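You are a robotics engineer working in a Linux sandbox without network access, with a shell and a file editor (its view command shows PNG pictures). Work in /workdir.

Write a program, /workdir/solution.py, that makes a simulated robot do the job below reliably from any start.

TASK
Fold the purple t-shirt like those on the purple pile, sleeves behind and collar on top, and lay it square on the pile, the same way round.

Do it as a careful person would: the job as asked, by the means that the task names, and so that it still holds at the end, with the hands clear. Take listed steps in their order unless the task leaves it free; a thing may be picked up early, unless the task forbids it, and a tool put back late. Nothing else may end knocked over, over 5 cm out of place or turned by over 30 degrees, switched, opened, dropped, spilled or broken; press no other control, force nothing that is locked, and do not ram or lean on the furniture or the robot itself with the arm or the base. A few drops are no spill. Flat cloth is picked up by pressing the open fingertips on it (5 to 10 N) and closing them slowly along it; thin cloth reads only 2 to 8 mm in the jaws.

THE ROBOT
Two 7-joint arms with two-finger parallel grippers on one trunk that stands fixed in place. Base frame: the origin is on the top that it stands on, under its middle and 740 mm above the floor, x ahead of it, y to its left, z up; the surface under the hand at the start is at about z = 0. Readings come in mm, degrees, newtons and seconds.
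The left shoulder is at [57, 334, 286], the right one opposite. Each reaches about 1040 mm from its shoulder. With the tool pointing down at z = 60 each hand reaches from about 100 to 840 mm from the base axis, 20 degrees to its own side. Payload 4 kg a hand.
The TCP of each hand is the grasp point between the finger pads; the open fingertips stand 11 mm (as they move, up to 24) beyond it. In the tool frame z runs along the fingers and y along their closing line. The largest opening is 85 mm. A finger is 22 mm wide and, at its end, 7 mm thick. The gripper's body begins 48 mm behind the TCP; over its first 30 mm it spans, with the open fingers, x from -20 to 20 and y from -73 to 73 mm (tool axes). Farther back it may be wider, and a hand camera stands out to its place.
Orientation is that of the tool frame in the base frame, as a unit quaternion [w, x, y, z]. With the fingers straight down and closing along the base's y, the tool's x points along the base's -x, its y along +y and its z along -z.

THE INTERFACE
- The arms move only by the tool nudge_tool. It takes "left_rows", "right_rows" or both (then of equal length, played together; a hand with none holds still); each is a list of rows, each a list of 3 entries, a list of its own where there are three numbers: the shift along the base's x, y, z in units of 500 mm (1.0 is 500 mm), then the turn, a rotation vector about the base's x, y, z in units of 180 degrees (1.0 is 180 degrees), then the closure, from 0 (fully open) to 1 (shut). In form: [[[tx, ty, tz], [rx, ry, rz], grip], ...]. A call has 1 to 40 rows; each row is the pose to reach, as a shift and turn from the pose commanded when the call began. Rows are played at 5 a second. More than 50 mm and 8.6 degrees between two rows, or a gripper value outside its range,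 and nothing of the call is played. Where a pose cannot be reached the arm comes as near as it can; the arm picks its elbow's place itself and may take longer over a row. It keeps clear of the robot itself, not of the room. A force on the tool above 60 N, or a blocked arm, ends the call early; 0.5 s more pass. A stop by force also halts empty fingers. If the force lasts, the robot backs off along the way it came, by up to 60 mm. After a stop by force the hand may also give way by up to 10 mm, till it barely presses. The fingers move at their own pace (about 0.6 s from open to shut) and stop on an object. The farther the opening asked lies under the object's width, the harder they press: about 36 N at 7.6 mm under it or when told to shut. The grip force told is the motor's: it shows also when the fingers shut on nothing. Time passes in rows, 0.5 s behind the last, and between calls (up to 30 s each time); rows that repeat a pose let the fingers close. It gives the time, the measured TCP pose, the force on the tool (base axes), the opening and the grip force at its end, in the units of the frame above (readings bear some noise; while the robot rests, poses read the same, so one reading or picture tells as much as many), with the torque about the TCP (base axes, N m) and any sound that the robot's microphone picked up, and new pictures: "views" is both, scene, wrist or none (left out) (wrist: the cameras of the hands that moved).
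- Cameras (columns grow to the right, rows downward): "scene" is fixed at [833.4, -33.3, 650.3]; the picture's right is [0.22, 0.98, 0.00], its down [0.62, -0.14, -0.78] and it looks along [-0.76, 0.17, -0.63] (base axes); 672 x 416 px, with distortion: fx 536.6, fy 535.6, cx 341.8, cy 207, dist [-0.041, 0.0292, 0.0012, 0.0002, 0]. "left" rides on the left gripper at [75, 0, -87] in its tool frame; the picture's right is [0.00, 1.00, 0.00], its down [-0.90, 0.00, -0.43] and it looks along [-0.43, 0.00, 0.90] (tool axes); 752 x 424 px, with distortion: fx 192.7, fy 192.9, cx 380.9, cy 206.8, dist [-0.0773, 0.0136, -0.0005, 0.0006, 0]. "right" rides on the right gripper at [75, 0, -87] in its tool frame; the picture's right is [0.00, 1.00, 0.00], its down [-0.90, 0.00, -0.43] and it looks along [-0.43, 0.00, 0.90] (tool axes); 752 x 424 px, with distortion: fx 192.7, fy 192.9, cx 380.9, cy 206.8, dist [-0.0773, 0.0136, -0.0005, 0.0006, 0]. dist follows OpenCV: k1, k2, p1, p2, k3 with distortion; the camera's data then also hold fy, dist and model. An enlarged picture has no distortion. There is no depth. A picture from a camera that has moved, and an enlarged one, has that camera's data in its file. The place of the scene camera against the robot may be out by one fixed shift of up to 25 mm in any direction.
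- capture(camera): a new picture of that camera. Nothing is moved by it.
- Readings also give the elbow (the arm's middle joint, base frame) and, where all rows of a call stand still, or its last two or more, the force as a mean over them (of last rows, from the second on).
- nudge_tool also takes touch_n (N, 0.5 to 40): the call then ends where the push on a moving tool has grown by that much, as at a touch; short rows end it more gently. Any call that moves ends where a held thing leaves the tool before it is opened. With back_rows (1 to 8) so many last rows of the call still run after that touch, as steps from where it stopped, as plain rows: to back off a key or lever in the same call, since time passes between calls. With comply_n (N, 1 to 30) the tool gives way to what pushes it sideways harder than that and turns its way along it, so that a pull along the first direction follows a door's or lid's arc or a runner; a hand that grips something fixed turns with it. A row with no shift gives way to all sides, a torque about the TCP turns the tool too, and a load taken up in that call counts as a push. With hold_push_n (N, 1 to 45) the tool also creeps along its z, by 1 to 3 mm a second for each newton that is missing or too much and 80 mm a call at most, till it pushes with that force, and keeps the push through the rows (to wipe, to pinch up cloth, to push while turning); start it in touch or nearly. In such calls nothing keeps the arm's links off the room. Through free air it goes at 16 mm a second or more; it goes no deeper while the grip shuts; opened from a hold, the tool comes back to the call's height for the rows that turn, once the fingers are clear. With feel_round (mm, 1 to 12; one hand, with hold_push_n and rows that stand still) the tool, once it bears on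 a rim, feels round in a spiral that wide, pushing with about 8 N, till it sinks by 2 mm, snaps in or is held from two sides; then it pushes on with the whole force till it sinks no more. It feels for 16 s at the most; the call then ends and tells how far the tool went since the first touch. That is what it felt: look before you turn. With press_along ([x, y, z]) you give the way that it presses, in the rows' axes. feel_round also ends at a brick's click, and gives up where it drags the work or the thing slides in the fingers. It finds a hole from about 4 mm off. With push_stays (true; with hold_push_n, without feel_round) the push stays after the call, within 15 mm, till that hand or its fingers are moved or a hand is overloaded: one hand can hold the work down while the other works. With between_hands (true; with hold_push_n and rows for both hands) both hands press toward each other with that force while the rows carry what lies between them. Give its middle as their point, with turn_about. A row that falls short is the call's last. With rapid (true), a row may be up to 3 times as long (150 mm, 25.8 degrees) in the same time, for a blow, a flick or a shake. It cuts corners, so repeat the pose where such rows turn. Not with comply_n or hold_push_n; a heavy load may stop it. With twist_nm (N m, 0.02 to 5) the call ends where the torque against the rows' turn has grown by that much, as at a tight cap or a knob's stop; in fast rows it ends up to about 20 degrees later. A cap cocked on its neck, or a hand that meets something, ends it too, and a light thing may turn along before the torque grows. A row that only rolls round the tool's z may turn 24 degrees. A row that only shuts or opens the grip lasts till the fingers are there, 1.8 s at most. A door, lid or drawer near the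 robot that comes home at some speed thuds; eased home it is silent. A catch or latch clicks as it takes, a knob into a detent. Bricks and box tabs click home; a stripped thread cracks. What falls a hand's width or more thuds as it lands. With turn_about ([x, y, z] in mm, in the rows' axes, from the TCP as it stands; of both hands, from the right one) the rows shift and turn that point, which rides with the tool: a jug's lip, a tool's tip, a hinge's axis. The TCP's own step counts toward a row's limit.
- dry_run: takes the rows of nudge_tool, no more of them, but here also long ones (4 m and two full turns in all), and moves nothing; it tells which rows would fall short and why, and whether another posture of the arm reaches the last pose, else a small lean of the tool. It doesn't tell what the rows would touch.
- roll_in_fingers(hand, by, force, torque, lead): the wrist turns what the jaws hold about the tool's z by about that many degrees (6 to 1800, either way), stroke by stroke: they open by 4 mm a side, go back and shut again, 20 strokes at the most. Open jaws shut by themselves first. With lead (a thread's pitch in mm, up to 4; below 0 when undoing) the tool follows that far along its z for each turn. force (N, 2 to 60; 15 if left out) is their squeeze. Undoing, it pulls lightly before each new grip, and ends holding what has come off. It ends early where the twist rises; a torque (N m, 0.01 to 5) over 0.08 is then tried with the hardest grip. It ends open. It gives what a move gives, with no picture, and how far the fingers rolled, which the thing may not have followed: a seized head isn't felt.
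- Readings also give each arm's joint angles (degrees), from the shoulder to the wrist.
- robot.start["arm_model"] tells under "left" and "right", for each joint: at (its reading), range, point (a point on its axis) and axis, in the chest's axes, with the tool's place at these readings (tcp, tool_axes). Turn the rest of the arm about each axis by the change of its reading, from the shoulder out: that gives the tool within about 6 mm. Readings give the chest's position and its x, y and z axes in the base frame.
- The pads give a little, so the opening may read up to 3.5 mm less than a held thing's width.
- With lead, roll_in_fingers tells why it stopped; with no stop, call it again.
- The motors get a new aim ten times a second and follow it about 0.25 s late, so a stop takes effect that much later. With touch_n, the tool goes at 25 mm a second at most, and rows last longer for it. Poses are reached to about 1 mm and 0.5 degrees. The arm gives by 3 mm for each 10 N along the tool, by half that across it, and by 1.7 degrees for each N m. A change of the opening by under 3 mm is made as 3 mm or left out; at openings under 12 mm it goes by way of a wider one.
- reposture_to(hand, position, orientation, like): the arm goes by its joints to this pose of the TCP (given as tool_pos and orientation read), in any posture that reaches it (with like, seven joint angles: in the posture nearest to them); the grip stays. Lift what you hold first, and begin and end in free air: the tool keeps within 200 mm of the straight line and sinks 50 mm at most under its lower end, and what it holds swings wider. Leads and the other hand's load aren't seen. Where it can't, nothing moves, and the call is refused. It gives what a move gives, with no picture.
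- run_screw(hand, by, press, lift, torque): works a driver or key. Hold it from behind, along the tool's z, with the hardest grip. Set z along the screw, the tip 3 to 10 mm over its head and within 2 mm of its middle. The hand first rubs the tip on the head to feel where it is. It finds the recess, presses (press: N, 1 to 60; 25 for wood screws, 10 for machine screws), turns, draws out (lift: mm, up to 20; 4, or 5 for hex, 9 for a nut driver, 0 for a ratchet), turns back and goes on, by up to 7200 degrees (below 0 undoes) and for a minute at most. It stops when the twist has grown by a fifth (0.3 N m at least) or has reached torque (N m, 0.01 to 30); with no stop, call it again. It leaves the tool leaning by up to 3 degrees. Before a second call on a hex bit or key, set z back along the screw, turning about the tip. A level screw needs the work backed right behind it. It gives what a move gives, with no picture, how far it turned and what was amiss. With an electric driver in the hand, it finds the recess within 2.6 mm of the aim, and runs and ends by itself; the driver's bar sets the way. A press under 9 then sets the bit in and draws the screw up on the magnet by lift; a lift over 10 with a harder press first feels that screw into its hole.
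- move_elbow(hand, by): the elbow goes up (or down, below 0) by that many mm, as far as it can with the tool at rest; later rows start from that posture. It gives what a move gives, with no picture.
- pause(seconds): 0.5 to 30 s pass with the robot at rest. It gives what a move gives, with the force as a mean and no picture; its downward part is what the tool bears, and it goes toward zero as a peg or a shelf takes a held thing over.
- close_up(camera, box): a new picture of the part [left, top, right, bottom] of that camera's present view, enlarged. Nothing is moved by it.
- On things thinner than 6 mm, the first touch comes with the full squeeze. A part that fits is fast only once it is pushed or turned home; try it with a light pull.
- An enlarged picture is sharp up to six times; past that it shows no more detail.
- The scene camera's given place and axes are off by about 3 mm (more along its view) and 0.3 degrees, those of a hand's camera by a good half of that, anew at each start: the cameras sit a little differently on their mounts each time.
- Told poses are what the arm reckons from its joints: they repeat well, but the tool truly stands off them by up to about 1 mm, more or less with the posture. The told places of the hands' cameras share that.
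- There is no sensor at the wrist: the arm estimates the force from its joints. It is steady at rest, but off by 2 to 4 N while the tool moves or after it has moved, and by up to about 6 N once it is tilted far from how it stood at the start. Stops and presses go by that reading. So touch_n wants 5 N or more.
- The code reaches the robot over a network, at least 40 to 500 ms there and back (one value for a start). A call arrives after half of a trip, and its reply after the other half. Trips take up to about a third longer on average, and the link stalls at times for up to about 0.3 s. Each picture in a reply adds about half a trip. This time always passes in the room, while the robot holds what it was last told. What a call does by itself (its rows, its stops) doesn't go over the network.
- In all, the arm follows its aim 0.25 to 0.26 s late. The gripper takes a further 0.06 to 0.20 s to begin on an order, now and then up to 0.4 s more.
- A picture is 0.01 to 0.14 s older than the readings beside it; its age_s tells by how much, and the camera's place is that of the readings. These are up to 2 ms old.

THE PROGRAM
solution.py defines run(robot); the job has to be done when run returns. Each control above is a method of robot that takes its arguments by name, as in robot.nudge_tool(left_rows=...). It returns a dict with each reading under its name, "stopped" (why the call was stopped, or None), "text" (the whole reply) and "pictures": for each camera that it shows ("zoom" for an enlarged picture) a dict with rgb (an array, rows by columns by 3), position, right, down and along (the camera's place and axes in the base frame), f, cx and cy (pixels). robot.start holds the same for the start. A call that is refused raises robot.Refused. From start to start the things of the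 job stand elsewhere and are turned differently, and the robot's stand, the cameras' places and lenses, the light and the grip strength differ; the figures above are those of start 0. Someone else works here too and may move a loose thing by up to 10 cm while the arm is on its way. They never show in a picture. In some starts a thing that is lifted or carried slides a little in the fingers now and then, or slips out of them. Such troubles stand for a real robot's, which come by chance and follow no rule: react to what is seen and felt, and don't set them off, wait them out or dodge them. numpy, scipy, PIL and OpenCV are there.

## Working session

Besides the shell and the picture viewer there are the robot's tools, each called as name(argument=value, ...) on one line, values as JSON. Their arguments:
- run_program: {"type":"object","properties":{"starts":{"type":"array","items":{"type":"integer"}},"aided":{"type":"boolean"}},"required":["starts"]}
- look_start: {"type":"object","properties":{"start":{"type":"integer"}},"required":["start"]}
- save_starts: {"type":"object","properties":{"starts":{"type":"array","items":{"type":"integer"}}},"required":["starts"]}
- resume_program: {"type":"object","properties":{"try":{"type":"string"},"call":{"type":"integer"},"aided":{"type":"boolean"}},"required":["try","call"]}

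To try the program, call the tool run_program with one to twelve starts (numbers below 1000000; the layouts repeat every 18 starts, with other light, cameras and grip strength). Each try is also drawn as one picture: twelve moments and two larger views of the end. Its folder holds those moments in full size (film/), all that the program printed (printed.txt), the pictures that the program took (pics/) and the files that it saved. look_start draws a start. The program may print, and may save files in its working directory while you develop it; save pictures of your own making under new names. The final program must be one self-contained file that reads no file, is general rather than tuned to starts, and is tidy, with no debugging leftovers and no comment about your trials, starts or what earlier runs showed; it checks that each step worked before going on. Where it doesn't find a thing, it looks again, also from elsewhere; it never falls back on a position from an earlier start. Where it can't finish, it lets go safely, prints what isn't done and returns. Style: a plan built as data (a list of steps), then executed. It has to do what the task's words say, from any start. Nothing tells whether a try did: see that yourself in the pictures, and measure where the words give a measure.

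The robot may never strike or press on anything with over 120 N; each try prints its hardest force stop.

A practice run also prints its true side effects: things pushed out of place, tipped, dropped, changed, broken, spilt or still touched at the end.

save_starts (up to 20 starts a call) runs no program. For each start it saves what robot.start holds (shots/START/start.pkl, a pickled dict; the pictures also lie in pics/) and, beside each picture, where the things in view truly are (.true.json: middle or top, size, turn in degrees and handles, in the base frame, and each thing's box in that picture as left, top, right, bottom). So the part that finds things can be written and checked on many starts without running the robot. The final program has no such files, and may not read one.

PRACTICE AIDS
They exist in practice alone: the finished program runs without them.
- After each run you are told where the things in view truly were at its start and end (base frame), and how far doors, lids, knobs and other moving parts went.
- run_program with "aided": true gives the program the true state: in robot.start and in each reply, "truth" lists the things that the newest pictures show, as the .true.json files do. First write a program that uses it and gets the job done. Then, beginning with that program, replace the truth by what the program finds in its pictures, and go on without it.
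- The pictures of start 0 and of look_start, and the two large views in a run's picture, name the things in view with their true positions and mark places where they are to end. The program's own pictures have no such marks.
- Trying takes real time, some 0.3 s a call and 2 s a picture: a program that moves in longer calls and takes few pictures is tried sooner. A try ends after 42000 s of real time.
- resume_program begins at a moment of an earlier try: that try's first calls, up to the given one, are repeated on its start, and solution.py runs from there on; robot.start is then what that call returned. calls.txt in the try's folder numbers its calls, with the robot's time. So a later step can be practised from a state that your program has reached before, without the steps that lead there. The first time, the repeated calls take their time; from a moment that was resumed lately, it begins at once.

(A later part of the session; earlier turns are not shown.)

```bash
cd /workdir; ls runs/005_start12 runs/005_start12/pics; cat runs/005_start12/printed.txt; cat runs/005_start12/calls.txt; cat tmp/util.py tmp/mont.py tmp/fake.py tmp/chk.py
```

```text
runs/005_start12:
calls.txt
film
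film.png
pics
printed.txt
solution.py

runs/005_start12/pics:
025_left.json
025_left.png
025_right.json
025_right.png
025_scene.json
025_scene.png
034_zoom.json
034_zoom.png
035_zoom.json
035_zoom.png
037_left.json
037_left.png
037_right.json
037_right.png
037_scene.json
037_scene.png
038_left.json
038_left.png
038_right.json
038_right.png
038_scene.json
038_scene.png
039_scene.json
039_scene.png
044_left.json
044_left.png
044_scene.json
044_scene.png
045_zoom.json
045_zoom.png
046_zoom.json
046_zoom.png
048_scene.json
048_scene.png
049_scene.json
049_scene.png
050_scene.json
050_scene.png
052_left.json
052_left.png
052_scene.json
052_scene.png
053_zoom.json
053_zoom.png
054_zoom.json
054_zoom.png
060_zoom.json
060_zoom.png
061_zoom.json
061_zoom.png
062_left.json
062_left.png
062_right.json
062_right.png
062_scene.json
062_scene.png
063_zoom.json
063_zoom.png
064_scene.json
064_scene.png
065_left.json
065_left.png
065_right.json
065_right.png
065_scene.json
065_scene.png
066_scene.json
066_scene.png
067_left.json
067_left.png
067_right.json
067_right.png
067_scene.json
067_scene.png
068_scene.json
068_scene.png
069_left.json
069_left.png
069_right.json
069_right.png
069_scene.json
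069_scene.png
070_zoom.json
070_zoom.png
071_zoom.json
071_zoom.png
[38.2 / 7] apart stop=None
     left p=[478.8, 169.3, 220.4] cmd=[480. 170. 220.] F=[0.2, 1.1, -1.2] open=33.9 gf=0.1 q=[0.2, 27.1, -30.8, 92.2, 15.0, 65.1, 142.3]
     right p=[479.8, -169.9, 220.0] cmd=[ 480. -170.  220.] F=[0.3, 1.2, -0.7] open=33.6 gf=0.1 q=[-6.3, 29.8, -41.4, 91.8, 20.9, 66.7, 143.6]
[41.0 / 17] spin stop=None
     left p=[478.9, 169.6, 220.0] cmd=[480. 170. 220.] F=[-1.3, 1.7, -0.1] open=33.9 gf=0.1 q=[57.5, 31.2, 57.1, 94.8, -28.0, 69.4, 37.3]
     right p=[479.4, -169.5, 220.1] cmd=[ 480. -170.  220.] F=[0.9, 0.8, 0.5] open=33.6 gf=0.0 q=[58.0, 31.5, 58.0, 94.9, -28.5, 69.5, 44.3]
[43.9 / 28] spin stop=None
     left p=[479.2, 169.9, 219.9] cmd=[480. 170. 220.] F=[-2.6, -0.4, 0.3] open=33.9 gf=0.0 q=[64.5, 38.7, 73.6, 95.1, -38.2, 75.5, -77.7]
     right p=[479.5, -170.1, 220.6] cmd=[ 480. -170.  220.] F=[0.3, 0.3, -0.9] open=33.6 gf=0.1 q=[67.7, 51.5, 92.3, 95.2, -51.4, 88.1, -59.2]
      drift left [-1.7 -0.1 -0.8]
[45.4 / 32] over stop=None
     left p=[570.7, 66.2, 123.1] cmd=[570.7  66.2 123.1] F=[-1.3, 1.3, -0.8] open=33.9 gf=0.0 q=[45.4, 54.0, 43.8, 66.6, -36.5, 78.5, -96.6]
     right p=[579.6, -73.5, 123.7] cmd=[580.7 -73.4 123.9] F=[-0.3, 0.6, 1.0] open=33.6 gf=0.1 q=[53.5, 67.2, 77.7, 65.7, -62.8, 94.5, -77.5]
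      drift left [ 0.6 -0.4  1.3]
[46.8 / 49] approach stop=None
     left p=[574.0, 66.0, 29.2] cmd=[574.   66.   29.2] F=[-1.5, 1.4, 0.2] open=33.9 gf=0.0 q=[41.3, 59.2, 33.5, 70.4, -34.3, 65.6, -97.5]
     right p=[581.0, -73.5, 28.0] cmd=[581.7 -73.4  27.9] F=[1.1, 1.3, 0.3] open=33.6 gf=0.1 q=[53.7, 74.6, 74.0, 69.7, -68.1, 86.5, -74.9]
[49.0 / 119] pinch stop=None
     left p=[561.0, 65.0, 27.2] cmd=[561.   65.   27.2] F=[2.0, 0.1, 6.4] open=6.0 gf=6.8 q=[42.7, 58.0, 33.3, 73.9, -34.2, 63.3, -96.8]
     right p=[567.8, -73.9, 26.8] cmd=[567.8 -73.9  26.8] F=[3.0, -0.4, 7.8] open=8.4 gf=3.7 q=[55.6, 73.8, 73.7, 73.7, -68.0, 84.9, -73.2]
      drift left [-2.6  0.9 -6. ]
      drift right [-2.1 -1.  -5.4]
[51.2 / 197] drag stop=None
     left p=[676.1, 73.5, 48.0] cmd=[676.1  73.5  48. ] F=[-1.6, -0.2, -1.9] open=3.3 gf=34.6 q=[34.1, 66.1, 34.8, 48.3, -33.1, 73.7, -101.0]
     right p=[684.9, -68.1, 48.6] cmd=[684.9 -68.1  48.6] F=[-0.7, 1.2, 0.2] open=4.5 gf=26.4 q=[41.8, 76.9, 73.6, 45.1, -68.9, 88.4, -85.5]
[54.5 / 303] arc1 stop=None
     left p=[435.1, 57.1, 183.9] cmd=[434.1  58.1 184.2] F=[0.3, -0.1, -1.0] open=3.3 gf=34.7 q=[77.8, 27.6, 49.8, 106.7, -17.5, 44.0, -115.5]
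     right p=[442.3, -81.5, 185.0] cmd=[442.4 -81.7 184.2] F=[-0.5, 1.4, 0.1] open=4.5 gf=26.0 q=[90.0, 54.6, 96.6, 109.9, -60.4, 70.9, -65.3]
      drift left [ 0.6 -2.   0.7]
[59.1 / 489] arc2 stop=None
     left p=[303.4, 48.3, 46.3] cmd=[303.4  48.3  46.3] F=[0.6, 0.3, 0.8] open=3.3 gf=34.8 q=[100.8, 41.4, 43.4, 133.8, -25.7, 4.8, -135.6]
     right p=[311.1, -89.0, 47.0] cmd=[311.1 -89.5  45.6] F=[1.2, 1.6, -0.3] open=3.9 gf=25.5 q=[82.6, 34.9, 26.2, 142.3, -41.6, -11.1, -106.8]
[61.6 / 589] release stop=None
     left p=[283.5, 48.3, 131.2] cmd=[283.4  47.1 131.3] F=[-0.5, 0.1, 0.9] open=28.5 gf=0.0 q=[121.7, 33.5, 68.2, 131.3, -18.5, 23.4, -137.9]
     right p=[290.6, -89.9, 131.4] cmd=[291.2 -90.6 130.6] F=[-0.3, 0.5, -1.6] open=28.5 gf=0.1 q=[121.8, 29.6, 74.9, 140.1, -34.8, 16.1, -107.6]
[64.3 / 600] apart stop=None
     left p=[400.1, 131.2, 239.3] cmd=[400. 130. 240.] F=[-0.7, 0.9, 0.3] open=85.2 gf=0.1 q=[72.9, 22.2, 59.0, 102.4, -20.7, 67.3, -101.0]
     right p=[429.7, -299.7, 200.8] cmd=[ 430. -300.  200.] F=[0.7, 0.4, -0.6] open=85.2 gf=0.1 q=[51.7, 24.4, 64.8, 111.0, -25.6, 60.7, -65.9]
      drift right [0.  1.  1.2]
[66.9 / 613] spin stop=None
     left p=[399.9, 131.3, 239.4] cmd=[400. 130. 240.] F=[0.9, 0.8, -1.2] open=85.2 gf=0.0 q=[-10.4, 25.7, -58.0, 100.1, 24.0, 67.4, -2.4]
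     right p=[430.0, -299.0, 201.2] cmd=[ 430.  -299.   201.2] F=[0.6, 0.8, -0.6] open=85.2 gf=0.1 q=[3.8, 15.9, -0.8, 109.0, 0.0, 55.4, 2.4]
      drift left [-0.1  0.9 -1.2]
[69.4 / 624] spin stop=None
     left p=[399.9, 130.9, 238.8] cmd=[399.9 130.9 238.8] F=[-0.4, 1.0, -1.9] open=85.2 gf=0.1 q=[-17.6, 56.1, -100.6, 99.9, 54.7, 92.7, 90.2]
     right p=[429.9, -299.3, 201.2] cmd=[ 430.  -299.   201.2] F=[0.7, 1.2, 1.0] open=85.2 gf=0.0 q=[-32.8, 23.7, -50.7, 107.9, 21.5, 58.7, 63.2]
[71.0 / 632] look stop=None
     left p=[496.5, -8.3, 330.3] cmd=[497.2  -8.3 330. ] F=[0.1, 0.5, -2.0] open=85.2 gf=0.1 q=[12.6, 52.5, -81.5, 52.2, 54.8, 106.6, 109.2]
   measured centre [392.7 -23.1   0. ] dyaw 0.5 size 216.8 196.0
[73.9 / 666] down stop=None
     left p=[392.4, -22.8, 30.0] cmd=[392.7 -23.1  30. ] F=[-0.1, 0.5, -0.4] open=85.2 gf=0.2 q=[10.9, 68.3, -69.9, 96.5, 69.3, 69.4, 76.0]
[75.5 / 740] press stop=None
     left p=[392.5, -23.9, 21.3] cmd=[392.5 -23.9  21.3] F=[-0.2, 1.0, 5.8] open=85.5 gf=1.2 q=[11.1, 68.9, -69.0, 96.9, 70.2, 68.2, 75.3]
[78.5 / 902] turn1 stop=None
     left p=[428.0, -10.7, 19.2] cmd=[428.  -10.7  19.2] F=[-0.9, 1.2, 10.1] open=86.4 gf=2.5 q=[13.5, 60.3, -52.8, 93.5, 56.1, 56.4, -0.2]
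[81.5 / 989] turn2 stop=None
     left p=[465.7, 2.0, 19.2] cmd=[465.7   2.   19.2] F=[-1.7, 0.3, 7.9] open=86.4 gf=1.9 q=[20.6, 53.2, -31.2, 89.9, 34.4, 46.5, -69.5]
      drift left [-1.7  2.5 -4.2]
[82.6 / 1014] up stop=None
     left p=[464.0, 4.5, 95.0] cmd=[464.    4.5  95. ] F=[1.1, 0.5, 0.4] open=85.2 gf=0.0 q=[18.3, 46.5, -35.5, 87.6, 30.4, 55.7, -66.7]
      drift left [ 1.6 -0.2 -1.1]
[85.2 / 1024] look stop=None
     left p=[361.5, -3.4, 328.9] cmd=[361.5  -3.4 328.9] F=[-0.7, -1.2, 0.8] open=85.2 gf=0.0 q=[20.0, 24.8, -43.5, 77.8, 16.6, 83.9, -66.6]
   measured centre [466.5   4.5   0. ] dyaw -5.0 size 216.4 193.8
[87.6 / 1033] spin stop=None
     left p=[361.5, -3.9, 329.4] cmd=[361.5  -3.4 328.9] F=[-0.3, 2.2, -2.6] open=85.2 gf=0.1 q=[66.6, 20.0, 27.9, 79.6, -9.5, 82.7, -133.1]
[90.2 / 1042] over stop=None
     left p=[372.4, 83.0, 134.3] cmd=[372.6  82.3 133.6] F=[0.2, -1.7, 0.7] open=42.3 gf=0.1 q=[63.4, 22.2, 26.0, 118.9, -6.1, 33.3, -123.6]
     right p=[370.1, -76.0, 132.5] cmd=[369.7 -75.5 132.9] F=[1.9, 1.0, -0.5] open=42.0 gf=0.0 q=[4.1, 23.5, -39.4, 125.6, 29.3, 21.1, 25.4]
      drift left [-1.   0.3  2. ]
[92.3 / 1078] approach stop=None
     left p=[370.6, 82.6, 33.6] cmd=[370.6  82.6  33.6] F=[0.4, 0.4, -0.2] open=42.3 gf=0.2 q=[56.4, 35.5, 17.5, 124.1, -14.0, 14.5, -118.2]
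     right p=[368.5, -75.1, 33.0] cmd=[368.7 -75.5  33.6] F=[0.8, 0.2, 0.3] open=42.3 gf=0.3 q=[30.7, 34.5, -5.8, 131.8, 40.9, -3.5, 14.2]
[94.5 / 1170] pinch stop=None
     left p=[390.1, 80.5, 31.2] cmd=[390.1  80.5  31.2] F=[-3.5, 1.4, 9.4] open=8.1 gf=14.5 q=[54.1, 36.8, 17.1, 121.3, -14.0, 15.6, -116.8]
     right p=[388.0, -73.3, 31.5] cmd=[388.  -73.3  31.5] F=[-2.2, -0.8, 9.4] open=7.2 gf=16.3 q=[26.5, 35.9, -9.3, 128.7, 42.1, -0.8, 14.9]
      drift left [ 0.4  1.5 -4.8]
      drift right [ 0.2 -0.3 -4. ]
[97.7 / 1363] lift stop=None
     left p=[489.3, 81.6, 273.6] cmd=[489.3  81.6 273.6] F=[-1.1, -0.5, -1.9] open=7.5 gf=14.0 q=[45.7, 28.1, 25.9, 77.7, -12.1, 77.0, -108.7]
     right p=[486.1, -78.0, 273.7] cmd=[486.1 -78.  273.7] F=[1.1, 0.6, -1.2] open=6.9 gf=14.9 q=[-9.5, 31.8, -52.5, 84.5, 14.8, 66.5, 47.2]
[101.0 / 1467] swing1 stop=None
     left p=[332.7, 338.0, 295.6] cmd=[333.4 338.7 295.4] F=[-0.1, -1.1, -0.7] open=7.5 gf=13.4 q=[34.8, -5.1, 33.8, 112.9, 3.2, 71.5, -100.6]
     right p=[356.3, 182.4, 293.7] cmd=[356.2 182.5 294.7] F=[0.8, 0.6, 0.9] open=6.9 gf=15.1 q=[32.1, 39.8, -47.8, 65.2, 22.4, 73.4, 24.7]
      drift right [ 0.8 -1.3  0.3]
[104.7 / 1608] swing2 stop=None
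     left p=[123.0, 522.1, 295.8] cmd=[122.9 522.5 295.4] F=[0.1, -1.5, -1.0] open=7.5 gf=13.3 q=[20.0, -37.4, 47.6, 121.5, 27.1, 86.4, -86.0]
     right p=[164.6, 368.7, 295.0] cmd=[164.6 368.7 295. ] F=[2.1, 0.4, 0.5] open=6.9 gf=14.4 q=[69.5, 54.6, -40.7, 30.5, 28.8, 86.9, 15.5]
      drift left [-0.5  0.5  1.4]
[108.8 / 1955] lay1 stop=None
     left p=[254.9, 558.5, 202.9] cmd=[254.9 558.5 202.9] F=[-0.9, 1.1, -0.9] open=7.5 gf=13.0 q=[-5.9, 23.1, 47.7, 109.3, -5.4, 70.0, -49.1]
     right p=[292.2, 400.3, 199.6] cmd=[293.5 399.8 200. ] F=[3.6, -0.3, -0.1] open=6.9 gf=15.1 q=[53.9, 67.6, -49.3, 27.5, 23.0, 75.8, 27.4]
[110.7 / 2136] lay2 stop=None
     left p=[350.4, 583.0, 96.6] cmd=[350.7 583.5  97.7] F=[-0.8, -1.5, -0.4] open=7.5 gf=13.3 q=[-11.6, 54.1, 39.4, 84.0, -13.4, 82.6, -53.2]
     right p=[382.2, 419.8, 97.3] cmd=[383.5 419.6  96.7] F=[2.6, -0.2, -0.2] open=6.9 gf=15.3 q=[45.1, 79.0, -52.3, 28.7, 17.9, 60.2, 33.6]
      drift left [ 0.8 -0.8 -1.5]
      drift right [ 0.3  0.  -1.7]
[113.5 / 2252] release stop=None
     left p=[390.1, 593.0, 191.2] cmd=[390.1 593.  191.2] F=[0.1, 1.8, -0.9] open=36.3 gf=0.0 q=[-12.5, 50.4, 40.2, 69.6, -10.9, 99.3, -54.5]
     right p=[420.5, 428.0, 189.0] cmd=[420.5 428.  189. ] F=[2.3, 0.0, -0.8] open=36.0 gf=0.1 q=[44.2, 73.1, -51.8, 26.1, 16.7, 60.7, 32.3]
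      drift right [-0.9  1.2  1.2]
[117.4 / 2279] look stop=None
     left p=[298.4, 388.4, 330.2] cmd=[298.9 387.4 330. ] F=[-0.4, 1.8, -0.2] open=85.2 gf=0.1 q=[27.4, -11.8, 33.2, 110.9, 6.5, 79.0, -101.1]
     right p=[449.1, -98.8, 251.2] cmd=[449.1 -98.8 251.2] F=[0.3, -0.1, 0.0] open=85.2 gf=0.0 q=[-1.3, 30.8, -50.6, 87.8, 24.3, 72.9, 37.6]
1 3.1 s nudge_tool
2 5.2 s nudge_tool
3 7.4 s nudge_tool
4 7.5 s close_up
5 7.7 s close_up
6 10.8 s nudge_tool
7 12.6 s nudge_tool
8 14.8 s nudge_tool
9 17.8 s nudge_tool
10 20.8 s nudge_tool
11 22.7 s nudge_tool
12 24.9 s nudge_tool
13 25.0 s close_up
14 25.2 s close_up
15 28.2 s nudge_tool
16 30.1 s nudge_tool
17 32.9 s nudge_tool
18 35.8 s nudge_tool
19 38.2 s nudge_tool
20 41.0 s nudge_tool
21 43.9 s nudge_tool
22 45.4 s nudge_tool
23 46.8 s nudge_tool
24 49.0 s nudge_tool
25 49.1 s close_up
26 49.3 s close_up
27 51.2 s nudge_tool
28 54.5 s nudge_tool
29 59.1 s nudge_tool
30 61.6 s nudge_tool
31 64.3 s nudge_tool
32 66.9 s nudge_tool
33 69.4 s nudge_tool
34 71.0 s nudge_tool
35 71.2 s close_up
36 71.4 s close_up
37 73.9 s nudge_tool
38 75.5 s nudge_tool
39 78.5 s nudge_tool
40 81.5 s nudge_tool
41 82.6 s nudge_tool
42 85.2 s nudge_tool
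43 85.4 s close_up
44 85.6 s close_up
45 87.6 s nudge_tool
46 90.2 s nudge_tool
47 92.3 s nudge_tool
48 94.5 s nudge_tool
49 94.6 s close_up
50 94.8 s close_up
51 97.7 s nudge_tool
52 98.0 s close_up
53 101.0 s nudge_tool
54 104.7 s nudge_tool
55 108.8 s nudge_tool
56 110.7 s nudge_tool
57 113.5 s nudge_tool
58 117.4 s nudge_tool
59 117.7 s close_up
60 117.9 s close_up
import pickle, json, numpy as np, cv2
def load(i): return pickle.load(open(f'/workdir/shots/{i}/start.pkl','rb'))
def truth(i):
    out={}
    for c in ('scene','left','right'):
        for t in json.load(open(f'/workdir/shots/{i}/pics/000_{c}.true.json'))['things']:
            out[(t['name'],t['centre'][2] if 'folded' in t['name'] else 0)]=t
    return out
def project(p,P):
    P=np.asarray(P,float); d=P-np.asarray(p['position'])
    z=d@np.asarray(p['along']); zz=np.maximum(z,1e-3)
    x=d@np.asarray(p['right'])/zz; y=d@np.asarray(p['down'])/zz
    k=p.get('dist'); r2=x*x+y*y
    if k is not None:
        k1,k2,p1,p2,k3=k
        g=1+k1*r2+k2*r2**2+k3*r2**3
        x,y=x*g+2*p1*x*y+p2*(r2+2*x*x), y*g+p1*(r2+2*y*y)+2*p2*x*y
    u=p['f']*x+p['cx']; v=p.get('fy',p['f'])*y+p['cy']
    bad=(z<1)|(r2>9)
    return np.where(bad,-1e4,u),np.where(bad,-1e4,v)
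def ortho(p,z=0,x0=-100,x1=750,y0=-550,y1=750,s=1.0):
    xs=np.arange(x1,x0,-s); ys=np.arange(y1,y0,-s)
    X,Y=np.meshgrid(xs,ys,indexing='ij')
    u,v=project(p,np.stack([X,Y,np.full_like(X,z,dtype=float)],-1))
    return cv2.remap(p['rgb'],u.astype('f4'),v.astype('f4'),cv2.INTER_CUBIC)
def loadpic(path):
    p=json.load(open(path[:-4]+'.json')); p['rgb']=cv2.imread(path)[:,:,::-1].copy(); return p
import sys,cv2,numpy as np
def mont(files,out,cols=2,w=752):
    ims=[]
    for f in files:
        im=cv2.imread(f) if isinstance(f,str) else f
        h=int(im.shape[0]*w/im.shape[1]); im=cv2.resize(im,(w,h),interpolation=cv2.INTER_CUBIC)
        if isinstance(f,str): cv2.putText(im,f.split('/')[-1],(5,18),0,0.55,(0,255,255),1)
        ims.append(im)
    rows=[]
    for a in range(0,len(ims),cols):
        r=ims[a:a+cols]; H=max(i.shape[0] for i in r)
        r=[np.pad(i,((0,H-i.shape[0]),(0,0),(0,0))) for i in r]+[np.zeros((H,w,3),'u1')]*(cols-len(r))
        rows.append(np.hstack(r))
    cv2.imwrite(out,np.vstack(rows))
if __name__=='__main__':
    mont(sys.argv[3:],'/workdir/tmp/m.png',int(sys.argv[1]),int(sys.argv[2]))
"""Kinematic stand-in for the robot: checks row limits, reach and clearances."""
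import sys; sys.path.insert(0,'/workdir/tmp')
from clear import *
import util, runpy
class Refused(Exception): pass
class Fake:
    Refused=Refused
    def __init__(s,start=12,pose=None,pics=None):
        s.start=load(start); s.start['truth']=list(truth(start).values()); s.st={k:v for k,v in s.start.items()}
        if pose:
            for h,(p,R) in pose.items(): s.start[h+'_tool_pos']=list(p); s.start[h+'_orientation']=rot2quat(R)
        s.cmd={h:(np.array(s.start[h+'_tool_pos']),quat2rot(s.start[h+'_orientation'])) for h in HANDS}; s.t=0; s.pics=pics or s.start['pictures']; s.op={h:85 for h in HANDS}
    def reply(s):
        r=dict(s.st); r['clock']=s.t; r['pictures']=dict(s.pics,zoom=s.pics['left'])
        for h in HANDS: r[h+'_tool_pos']=s.cmd[h][0].round(1).tolist(); r[h+'_orientation']=rot2quat(s.cmd[h][1]); r[h+'_opening']=max(s.op[h],3); r[h+'_joint angles']=''
        return r
    def nudge_tool(s,**k):
        base=dict(s.cmd); n=len(k.get('left_rows') or k.get('right_rows')); assert n<=40; worst=(1e9,)
        for i in range(n):
            for h in HANDS:
                if h+'_rows' not in k: continue
                t,r,g=k[h+'_rows'][i]; assert 0<=g<=1
                p=base[h][0]+500*np.array(t); R=Rot.from_rotvec(np.array(r)*np.pi)*base[h][1]
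                d=np.linalg.norm(p-s.cmd[h][0]); dr=(s.cmd[h][1].inv()*R).as_rotvec(degrees=True); a=np.linalg.norm(dr)
                lim=24 if np.linalg.norm(dr[:2])<0.5 and d<0.5 else 8.6
                if d>50 or a>lim: print('!!! ROW LIMIT',h,i,d,a)
                s.cmd[h]=(p,R); s.op[h]=85*(1-g)
            c=clearance(s.cmd['left'],s.cmd['right']); worst=min(worst,c+(i,))
        print('   clearance',worst); s.t+=n*.2+.7
        return s.reply()
    def capture(s,**k): return s.reply()
    def close_up(s,**k): return s.reply()
import sys; sys.path.insert(0,'/workdir/tmp')
from fake import *
m=runpy.run_path('/workdir/solution.py')
m['run'].__globals__['measure']=lambda pic,F,z:(F(0),0,235,190)
m['run'](Fake(12,{'left':(V(330,150,300),ori(0,180,15)),'right':(V(330,-150,300),ori(0,180,15))}))
```

```bash
cd /workdir; P=runs/005_start12/pics; python3 tmp/mont.py 2 752 $P/045_zoom.png $P/046_zoom.png $P/053_zoom.png $P/054_zoom.png $P/070_zoom.png $P/071_zoom.png
```

```text
(no output)
```

View /workdir/tmp/m.png

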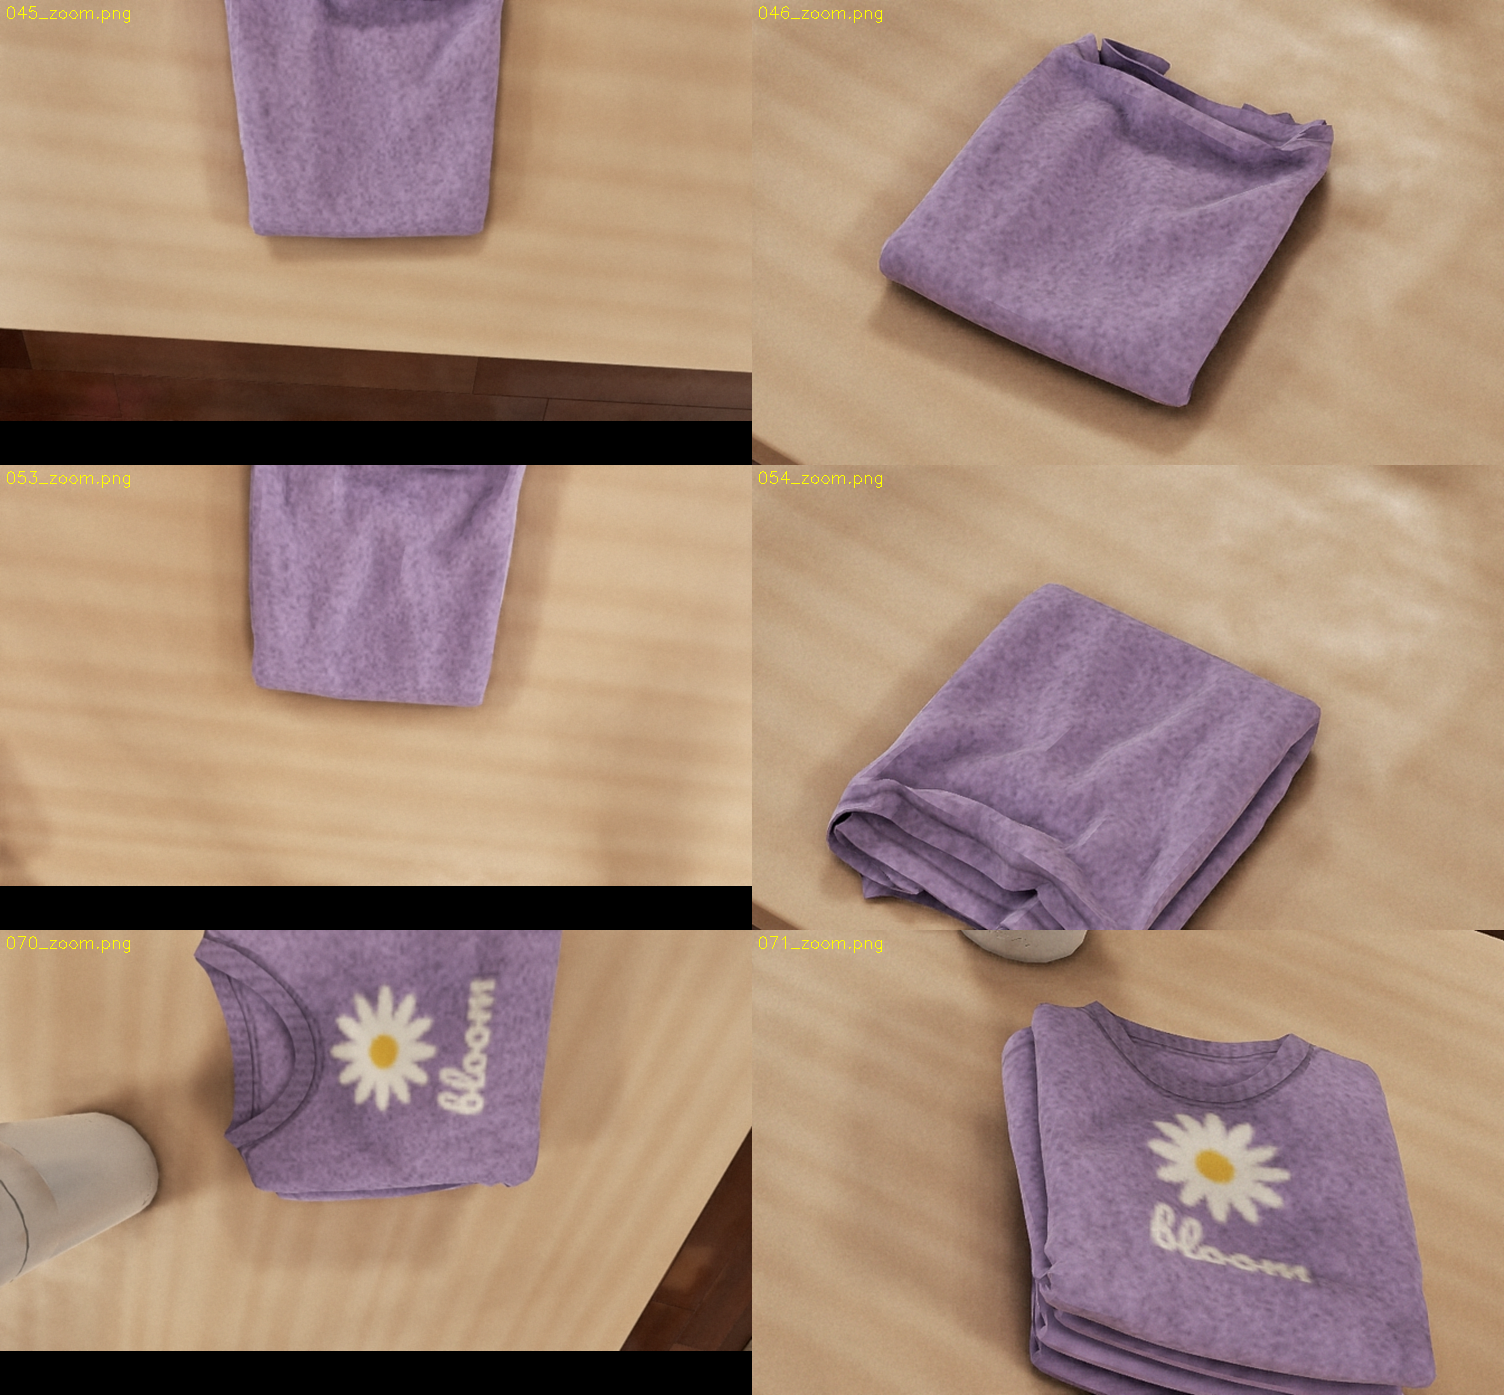

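```bash
cd /workdir; P=runs/005_start12/pics; python3 tmp/mont.py 2 752 $P/037_left.png $P/037_scene.png $P/038_left.png $P/038_scene.png $P/060_zoom.png $P/063_zoom.png $P/065_left.png $P/065_scene.png; cp tmp/m.png tmp/m1.png; python3 tmp/mont.py 2 752 $P/066_scene.png $P/067_scene.png $P/067_left.png $P/067_right.png $P/068_scene.png $P/069_left.png; ls runs/005_start12/film
```

```text
00_33s.png
01_41s.png
02_55s.png
03_62s.png
04_71s.png
05_79s.png
06_82s.png
07_90s.png
08_101s.png
09_109s.png
10_114s.png
11_118s.png
```

View /workdir/tmp/m1.png

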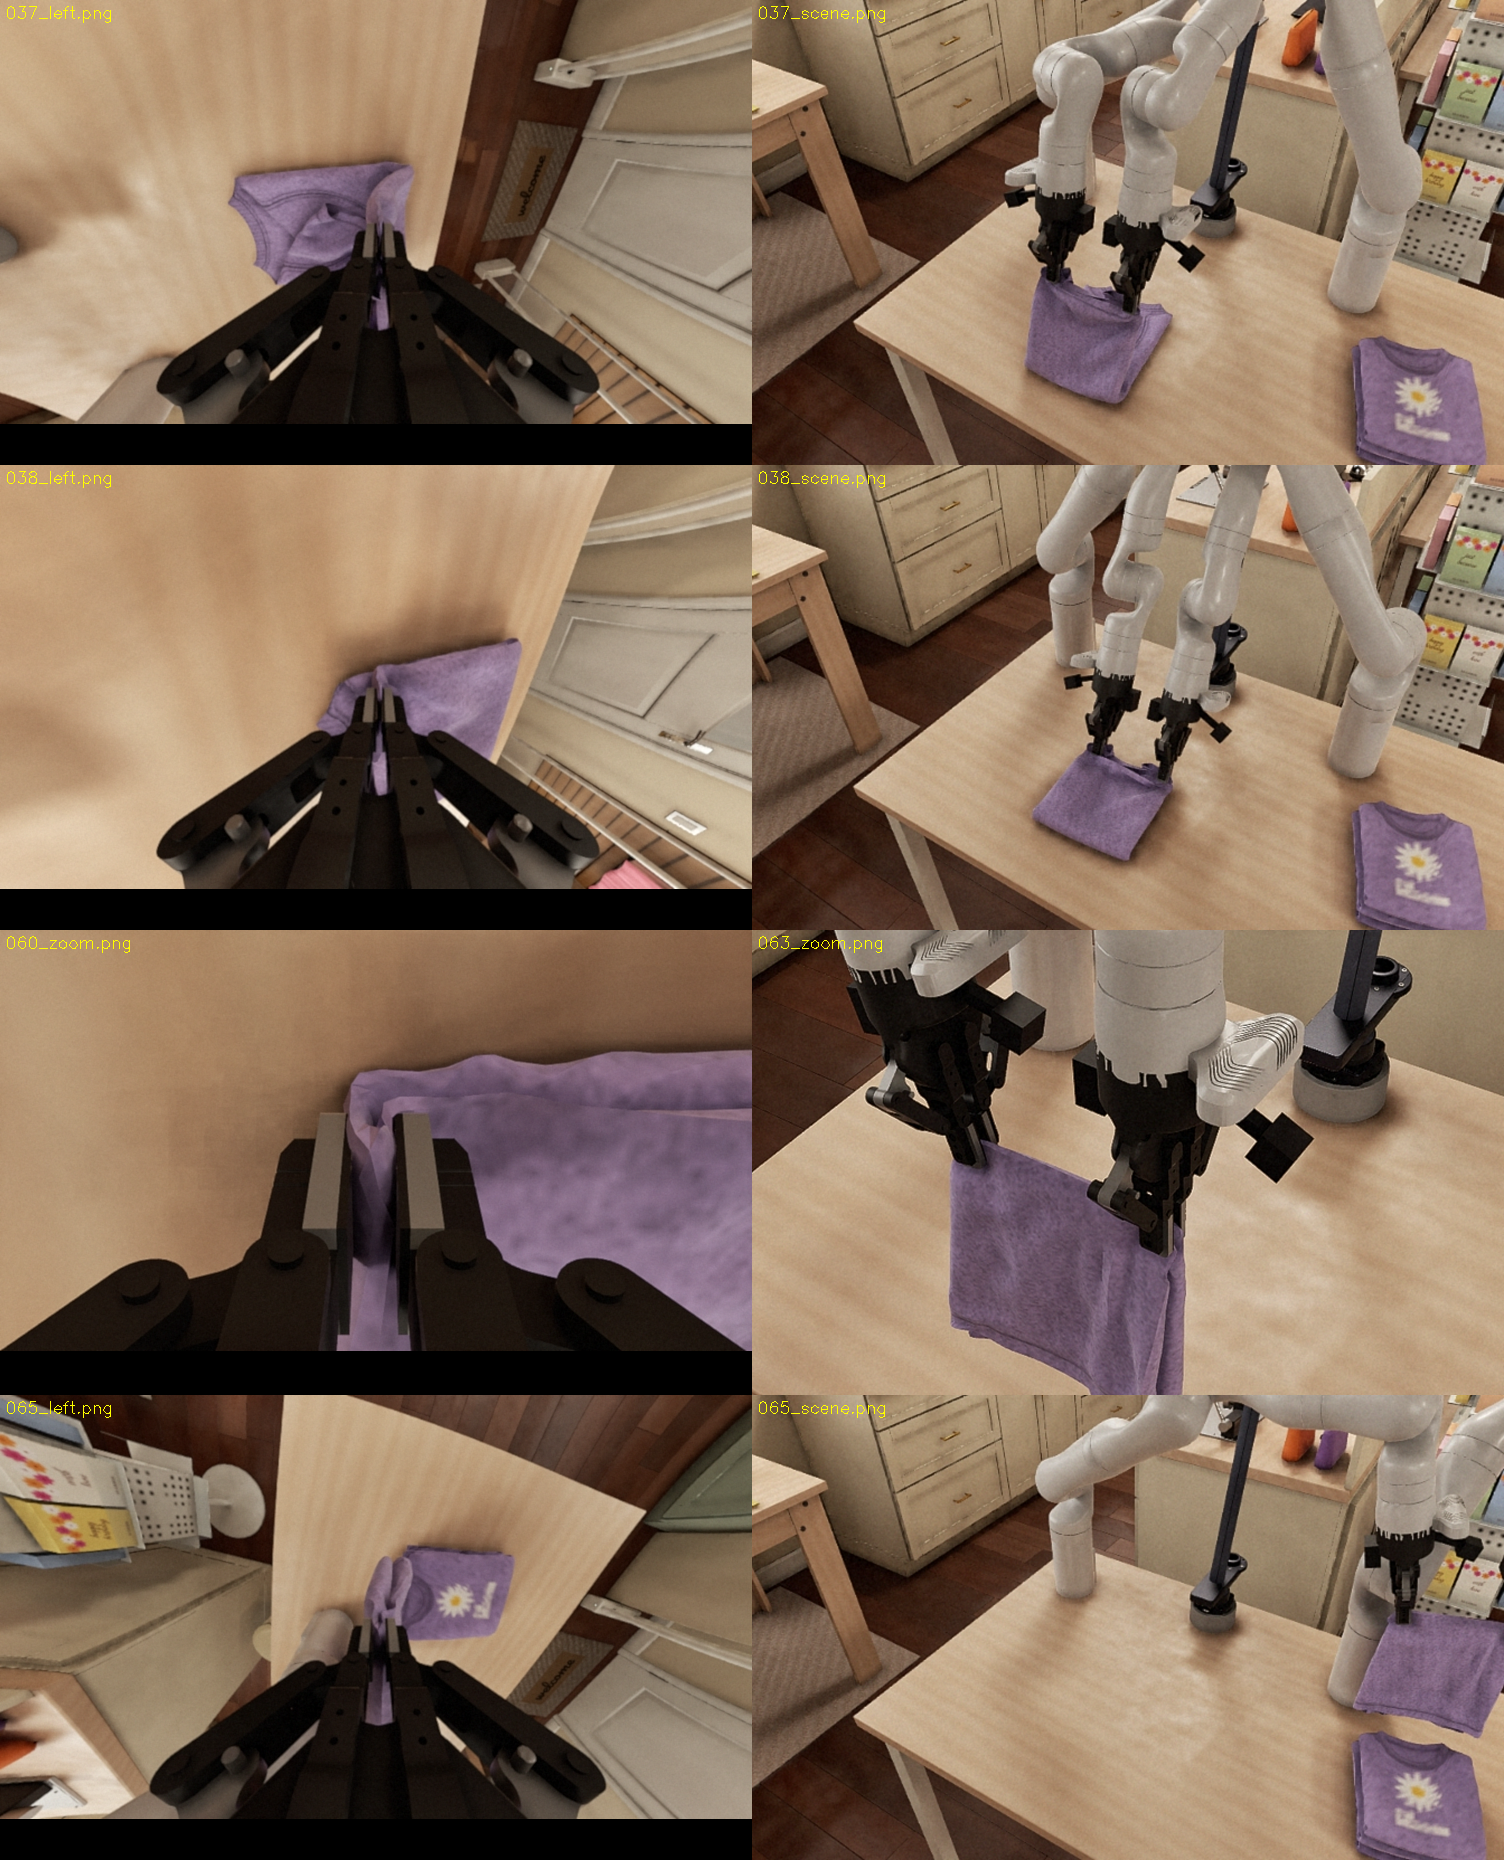

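View /workdir/tmp/m.png

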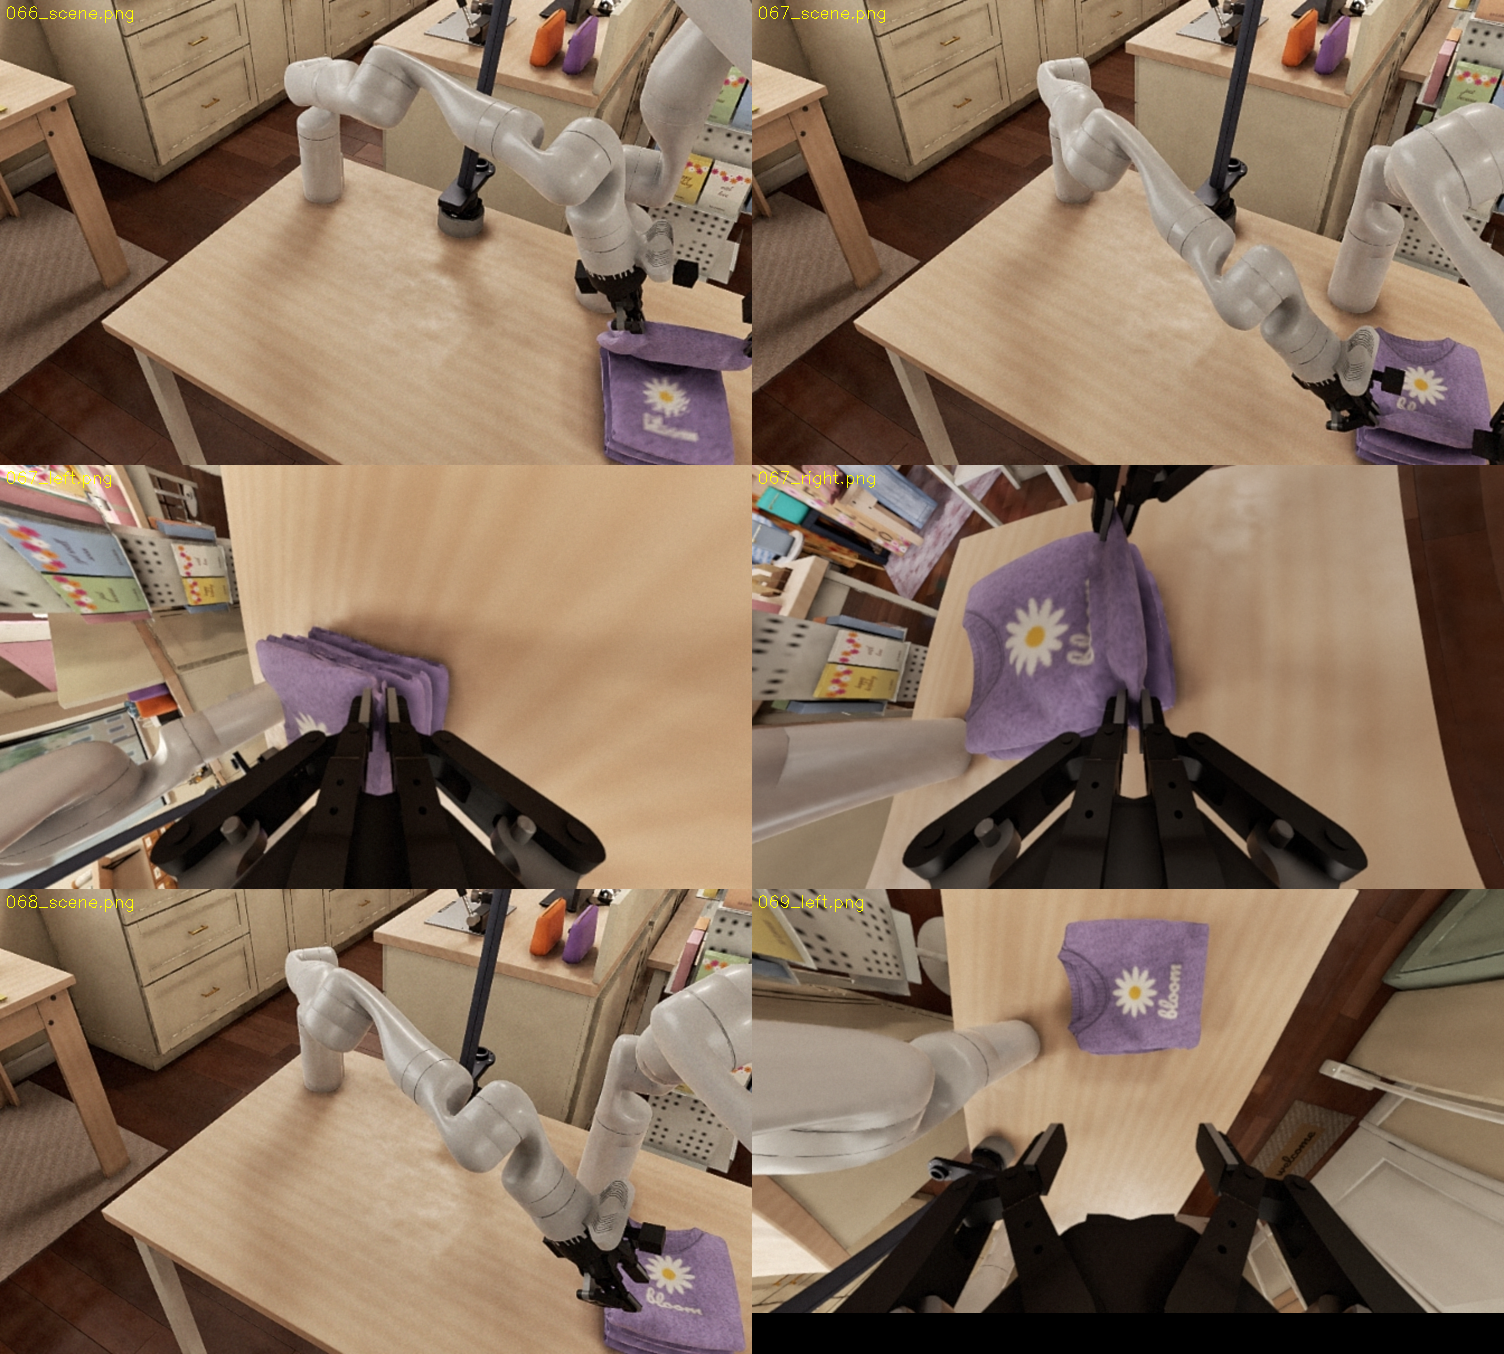

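save_starts(starts=[100,101,102,103,104,105,106,107,108,109,110,111,112,113,114,115,116,117,118,119])

```text
shots/100: start.pkl, pics/000_scene.true.json, pics/000_right.true.json, pics/000_left.true.json
shots/101: start.pkl, pics/000_scene.true.json, pics/000_right.true.json, pics/000_left.true.json
shots/102: start.pkl, pics/000_scene.true.json, pics/000_right.true.json, pics/000_left.true.json
shots/103: start.pkl, pics/000_scene.true.json, pics/000_right.true.json, pics/000_left.true.json
shots/104: start.pkl, pics/000_scene.true.json, pics/000_right.true.json, pics/000_left.true.json
shots/105: start.pkl, pics/000_scene.true.json, pics/000_right.true.json, pics/000_left.true.json
shots/106: start.pkl, pics/000_scene.true.json, pics/000_right.true.json, pics/000_left.true.json
shots/107: start.pkl, pics/000_scene.true.json, pics/000_right.true.json, pics/000_left.true.json
shots/108: start.pkl, pics/000_scene.true.json, pics/000_right.true.json, pics/000_left.true.json
shots/109: start.pkl, pics/000_scene.true.json, pics/000_right.true.json, pics/000_left.true.json
shots/110: start.pkl, pics/000_scene.true.json, pics/000_right.true.json, pics/000_left.true.json
shots/111: start.pkl, pics/000_scene.true.json, pics/000_right.true.json, pics/000_left.true.json
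shots/112: start.pkl, pics/000_scene.true.json, pics/000_right.true.json, pics/000_left.true.json
shots/113: start.pkl, pics/000_scene.true.json, pics/000_right.true.json, pics/000_left.true.json
shots/114: start.pkl, pics/000_scene.true.json, pics/000_right.true.json, pics/000_left.true.json
shots/115: start.pkl, pics/000_scene.true.json, pics/000_right.true.json, pics/000_left.true.json
shots/116: start.pkl, pics/000_scene.true.json, pics/000_right.true.json, pics/000_left.true.json
shots/117: start.pkl, pics/000_scene.true.json, pics/000_right.true.json, pics/000_left.true.json
shots/118: start.pkl, pics/000_scene.true.json, pics/000_right.true.json, pics/000_left.true.json
shots/119: start.pkl, pics/000_scene.true.json, pics/000_right.true.json, pics/000_left.true.json
```

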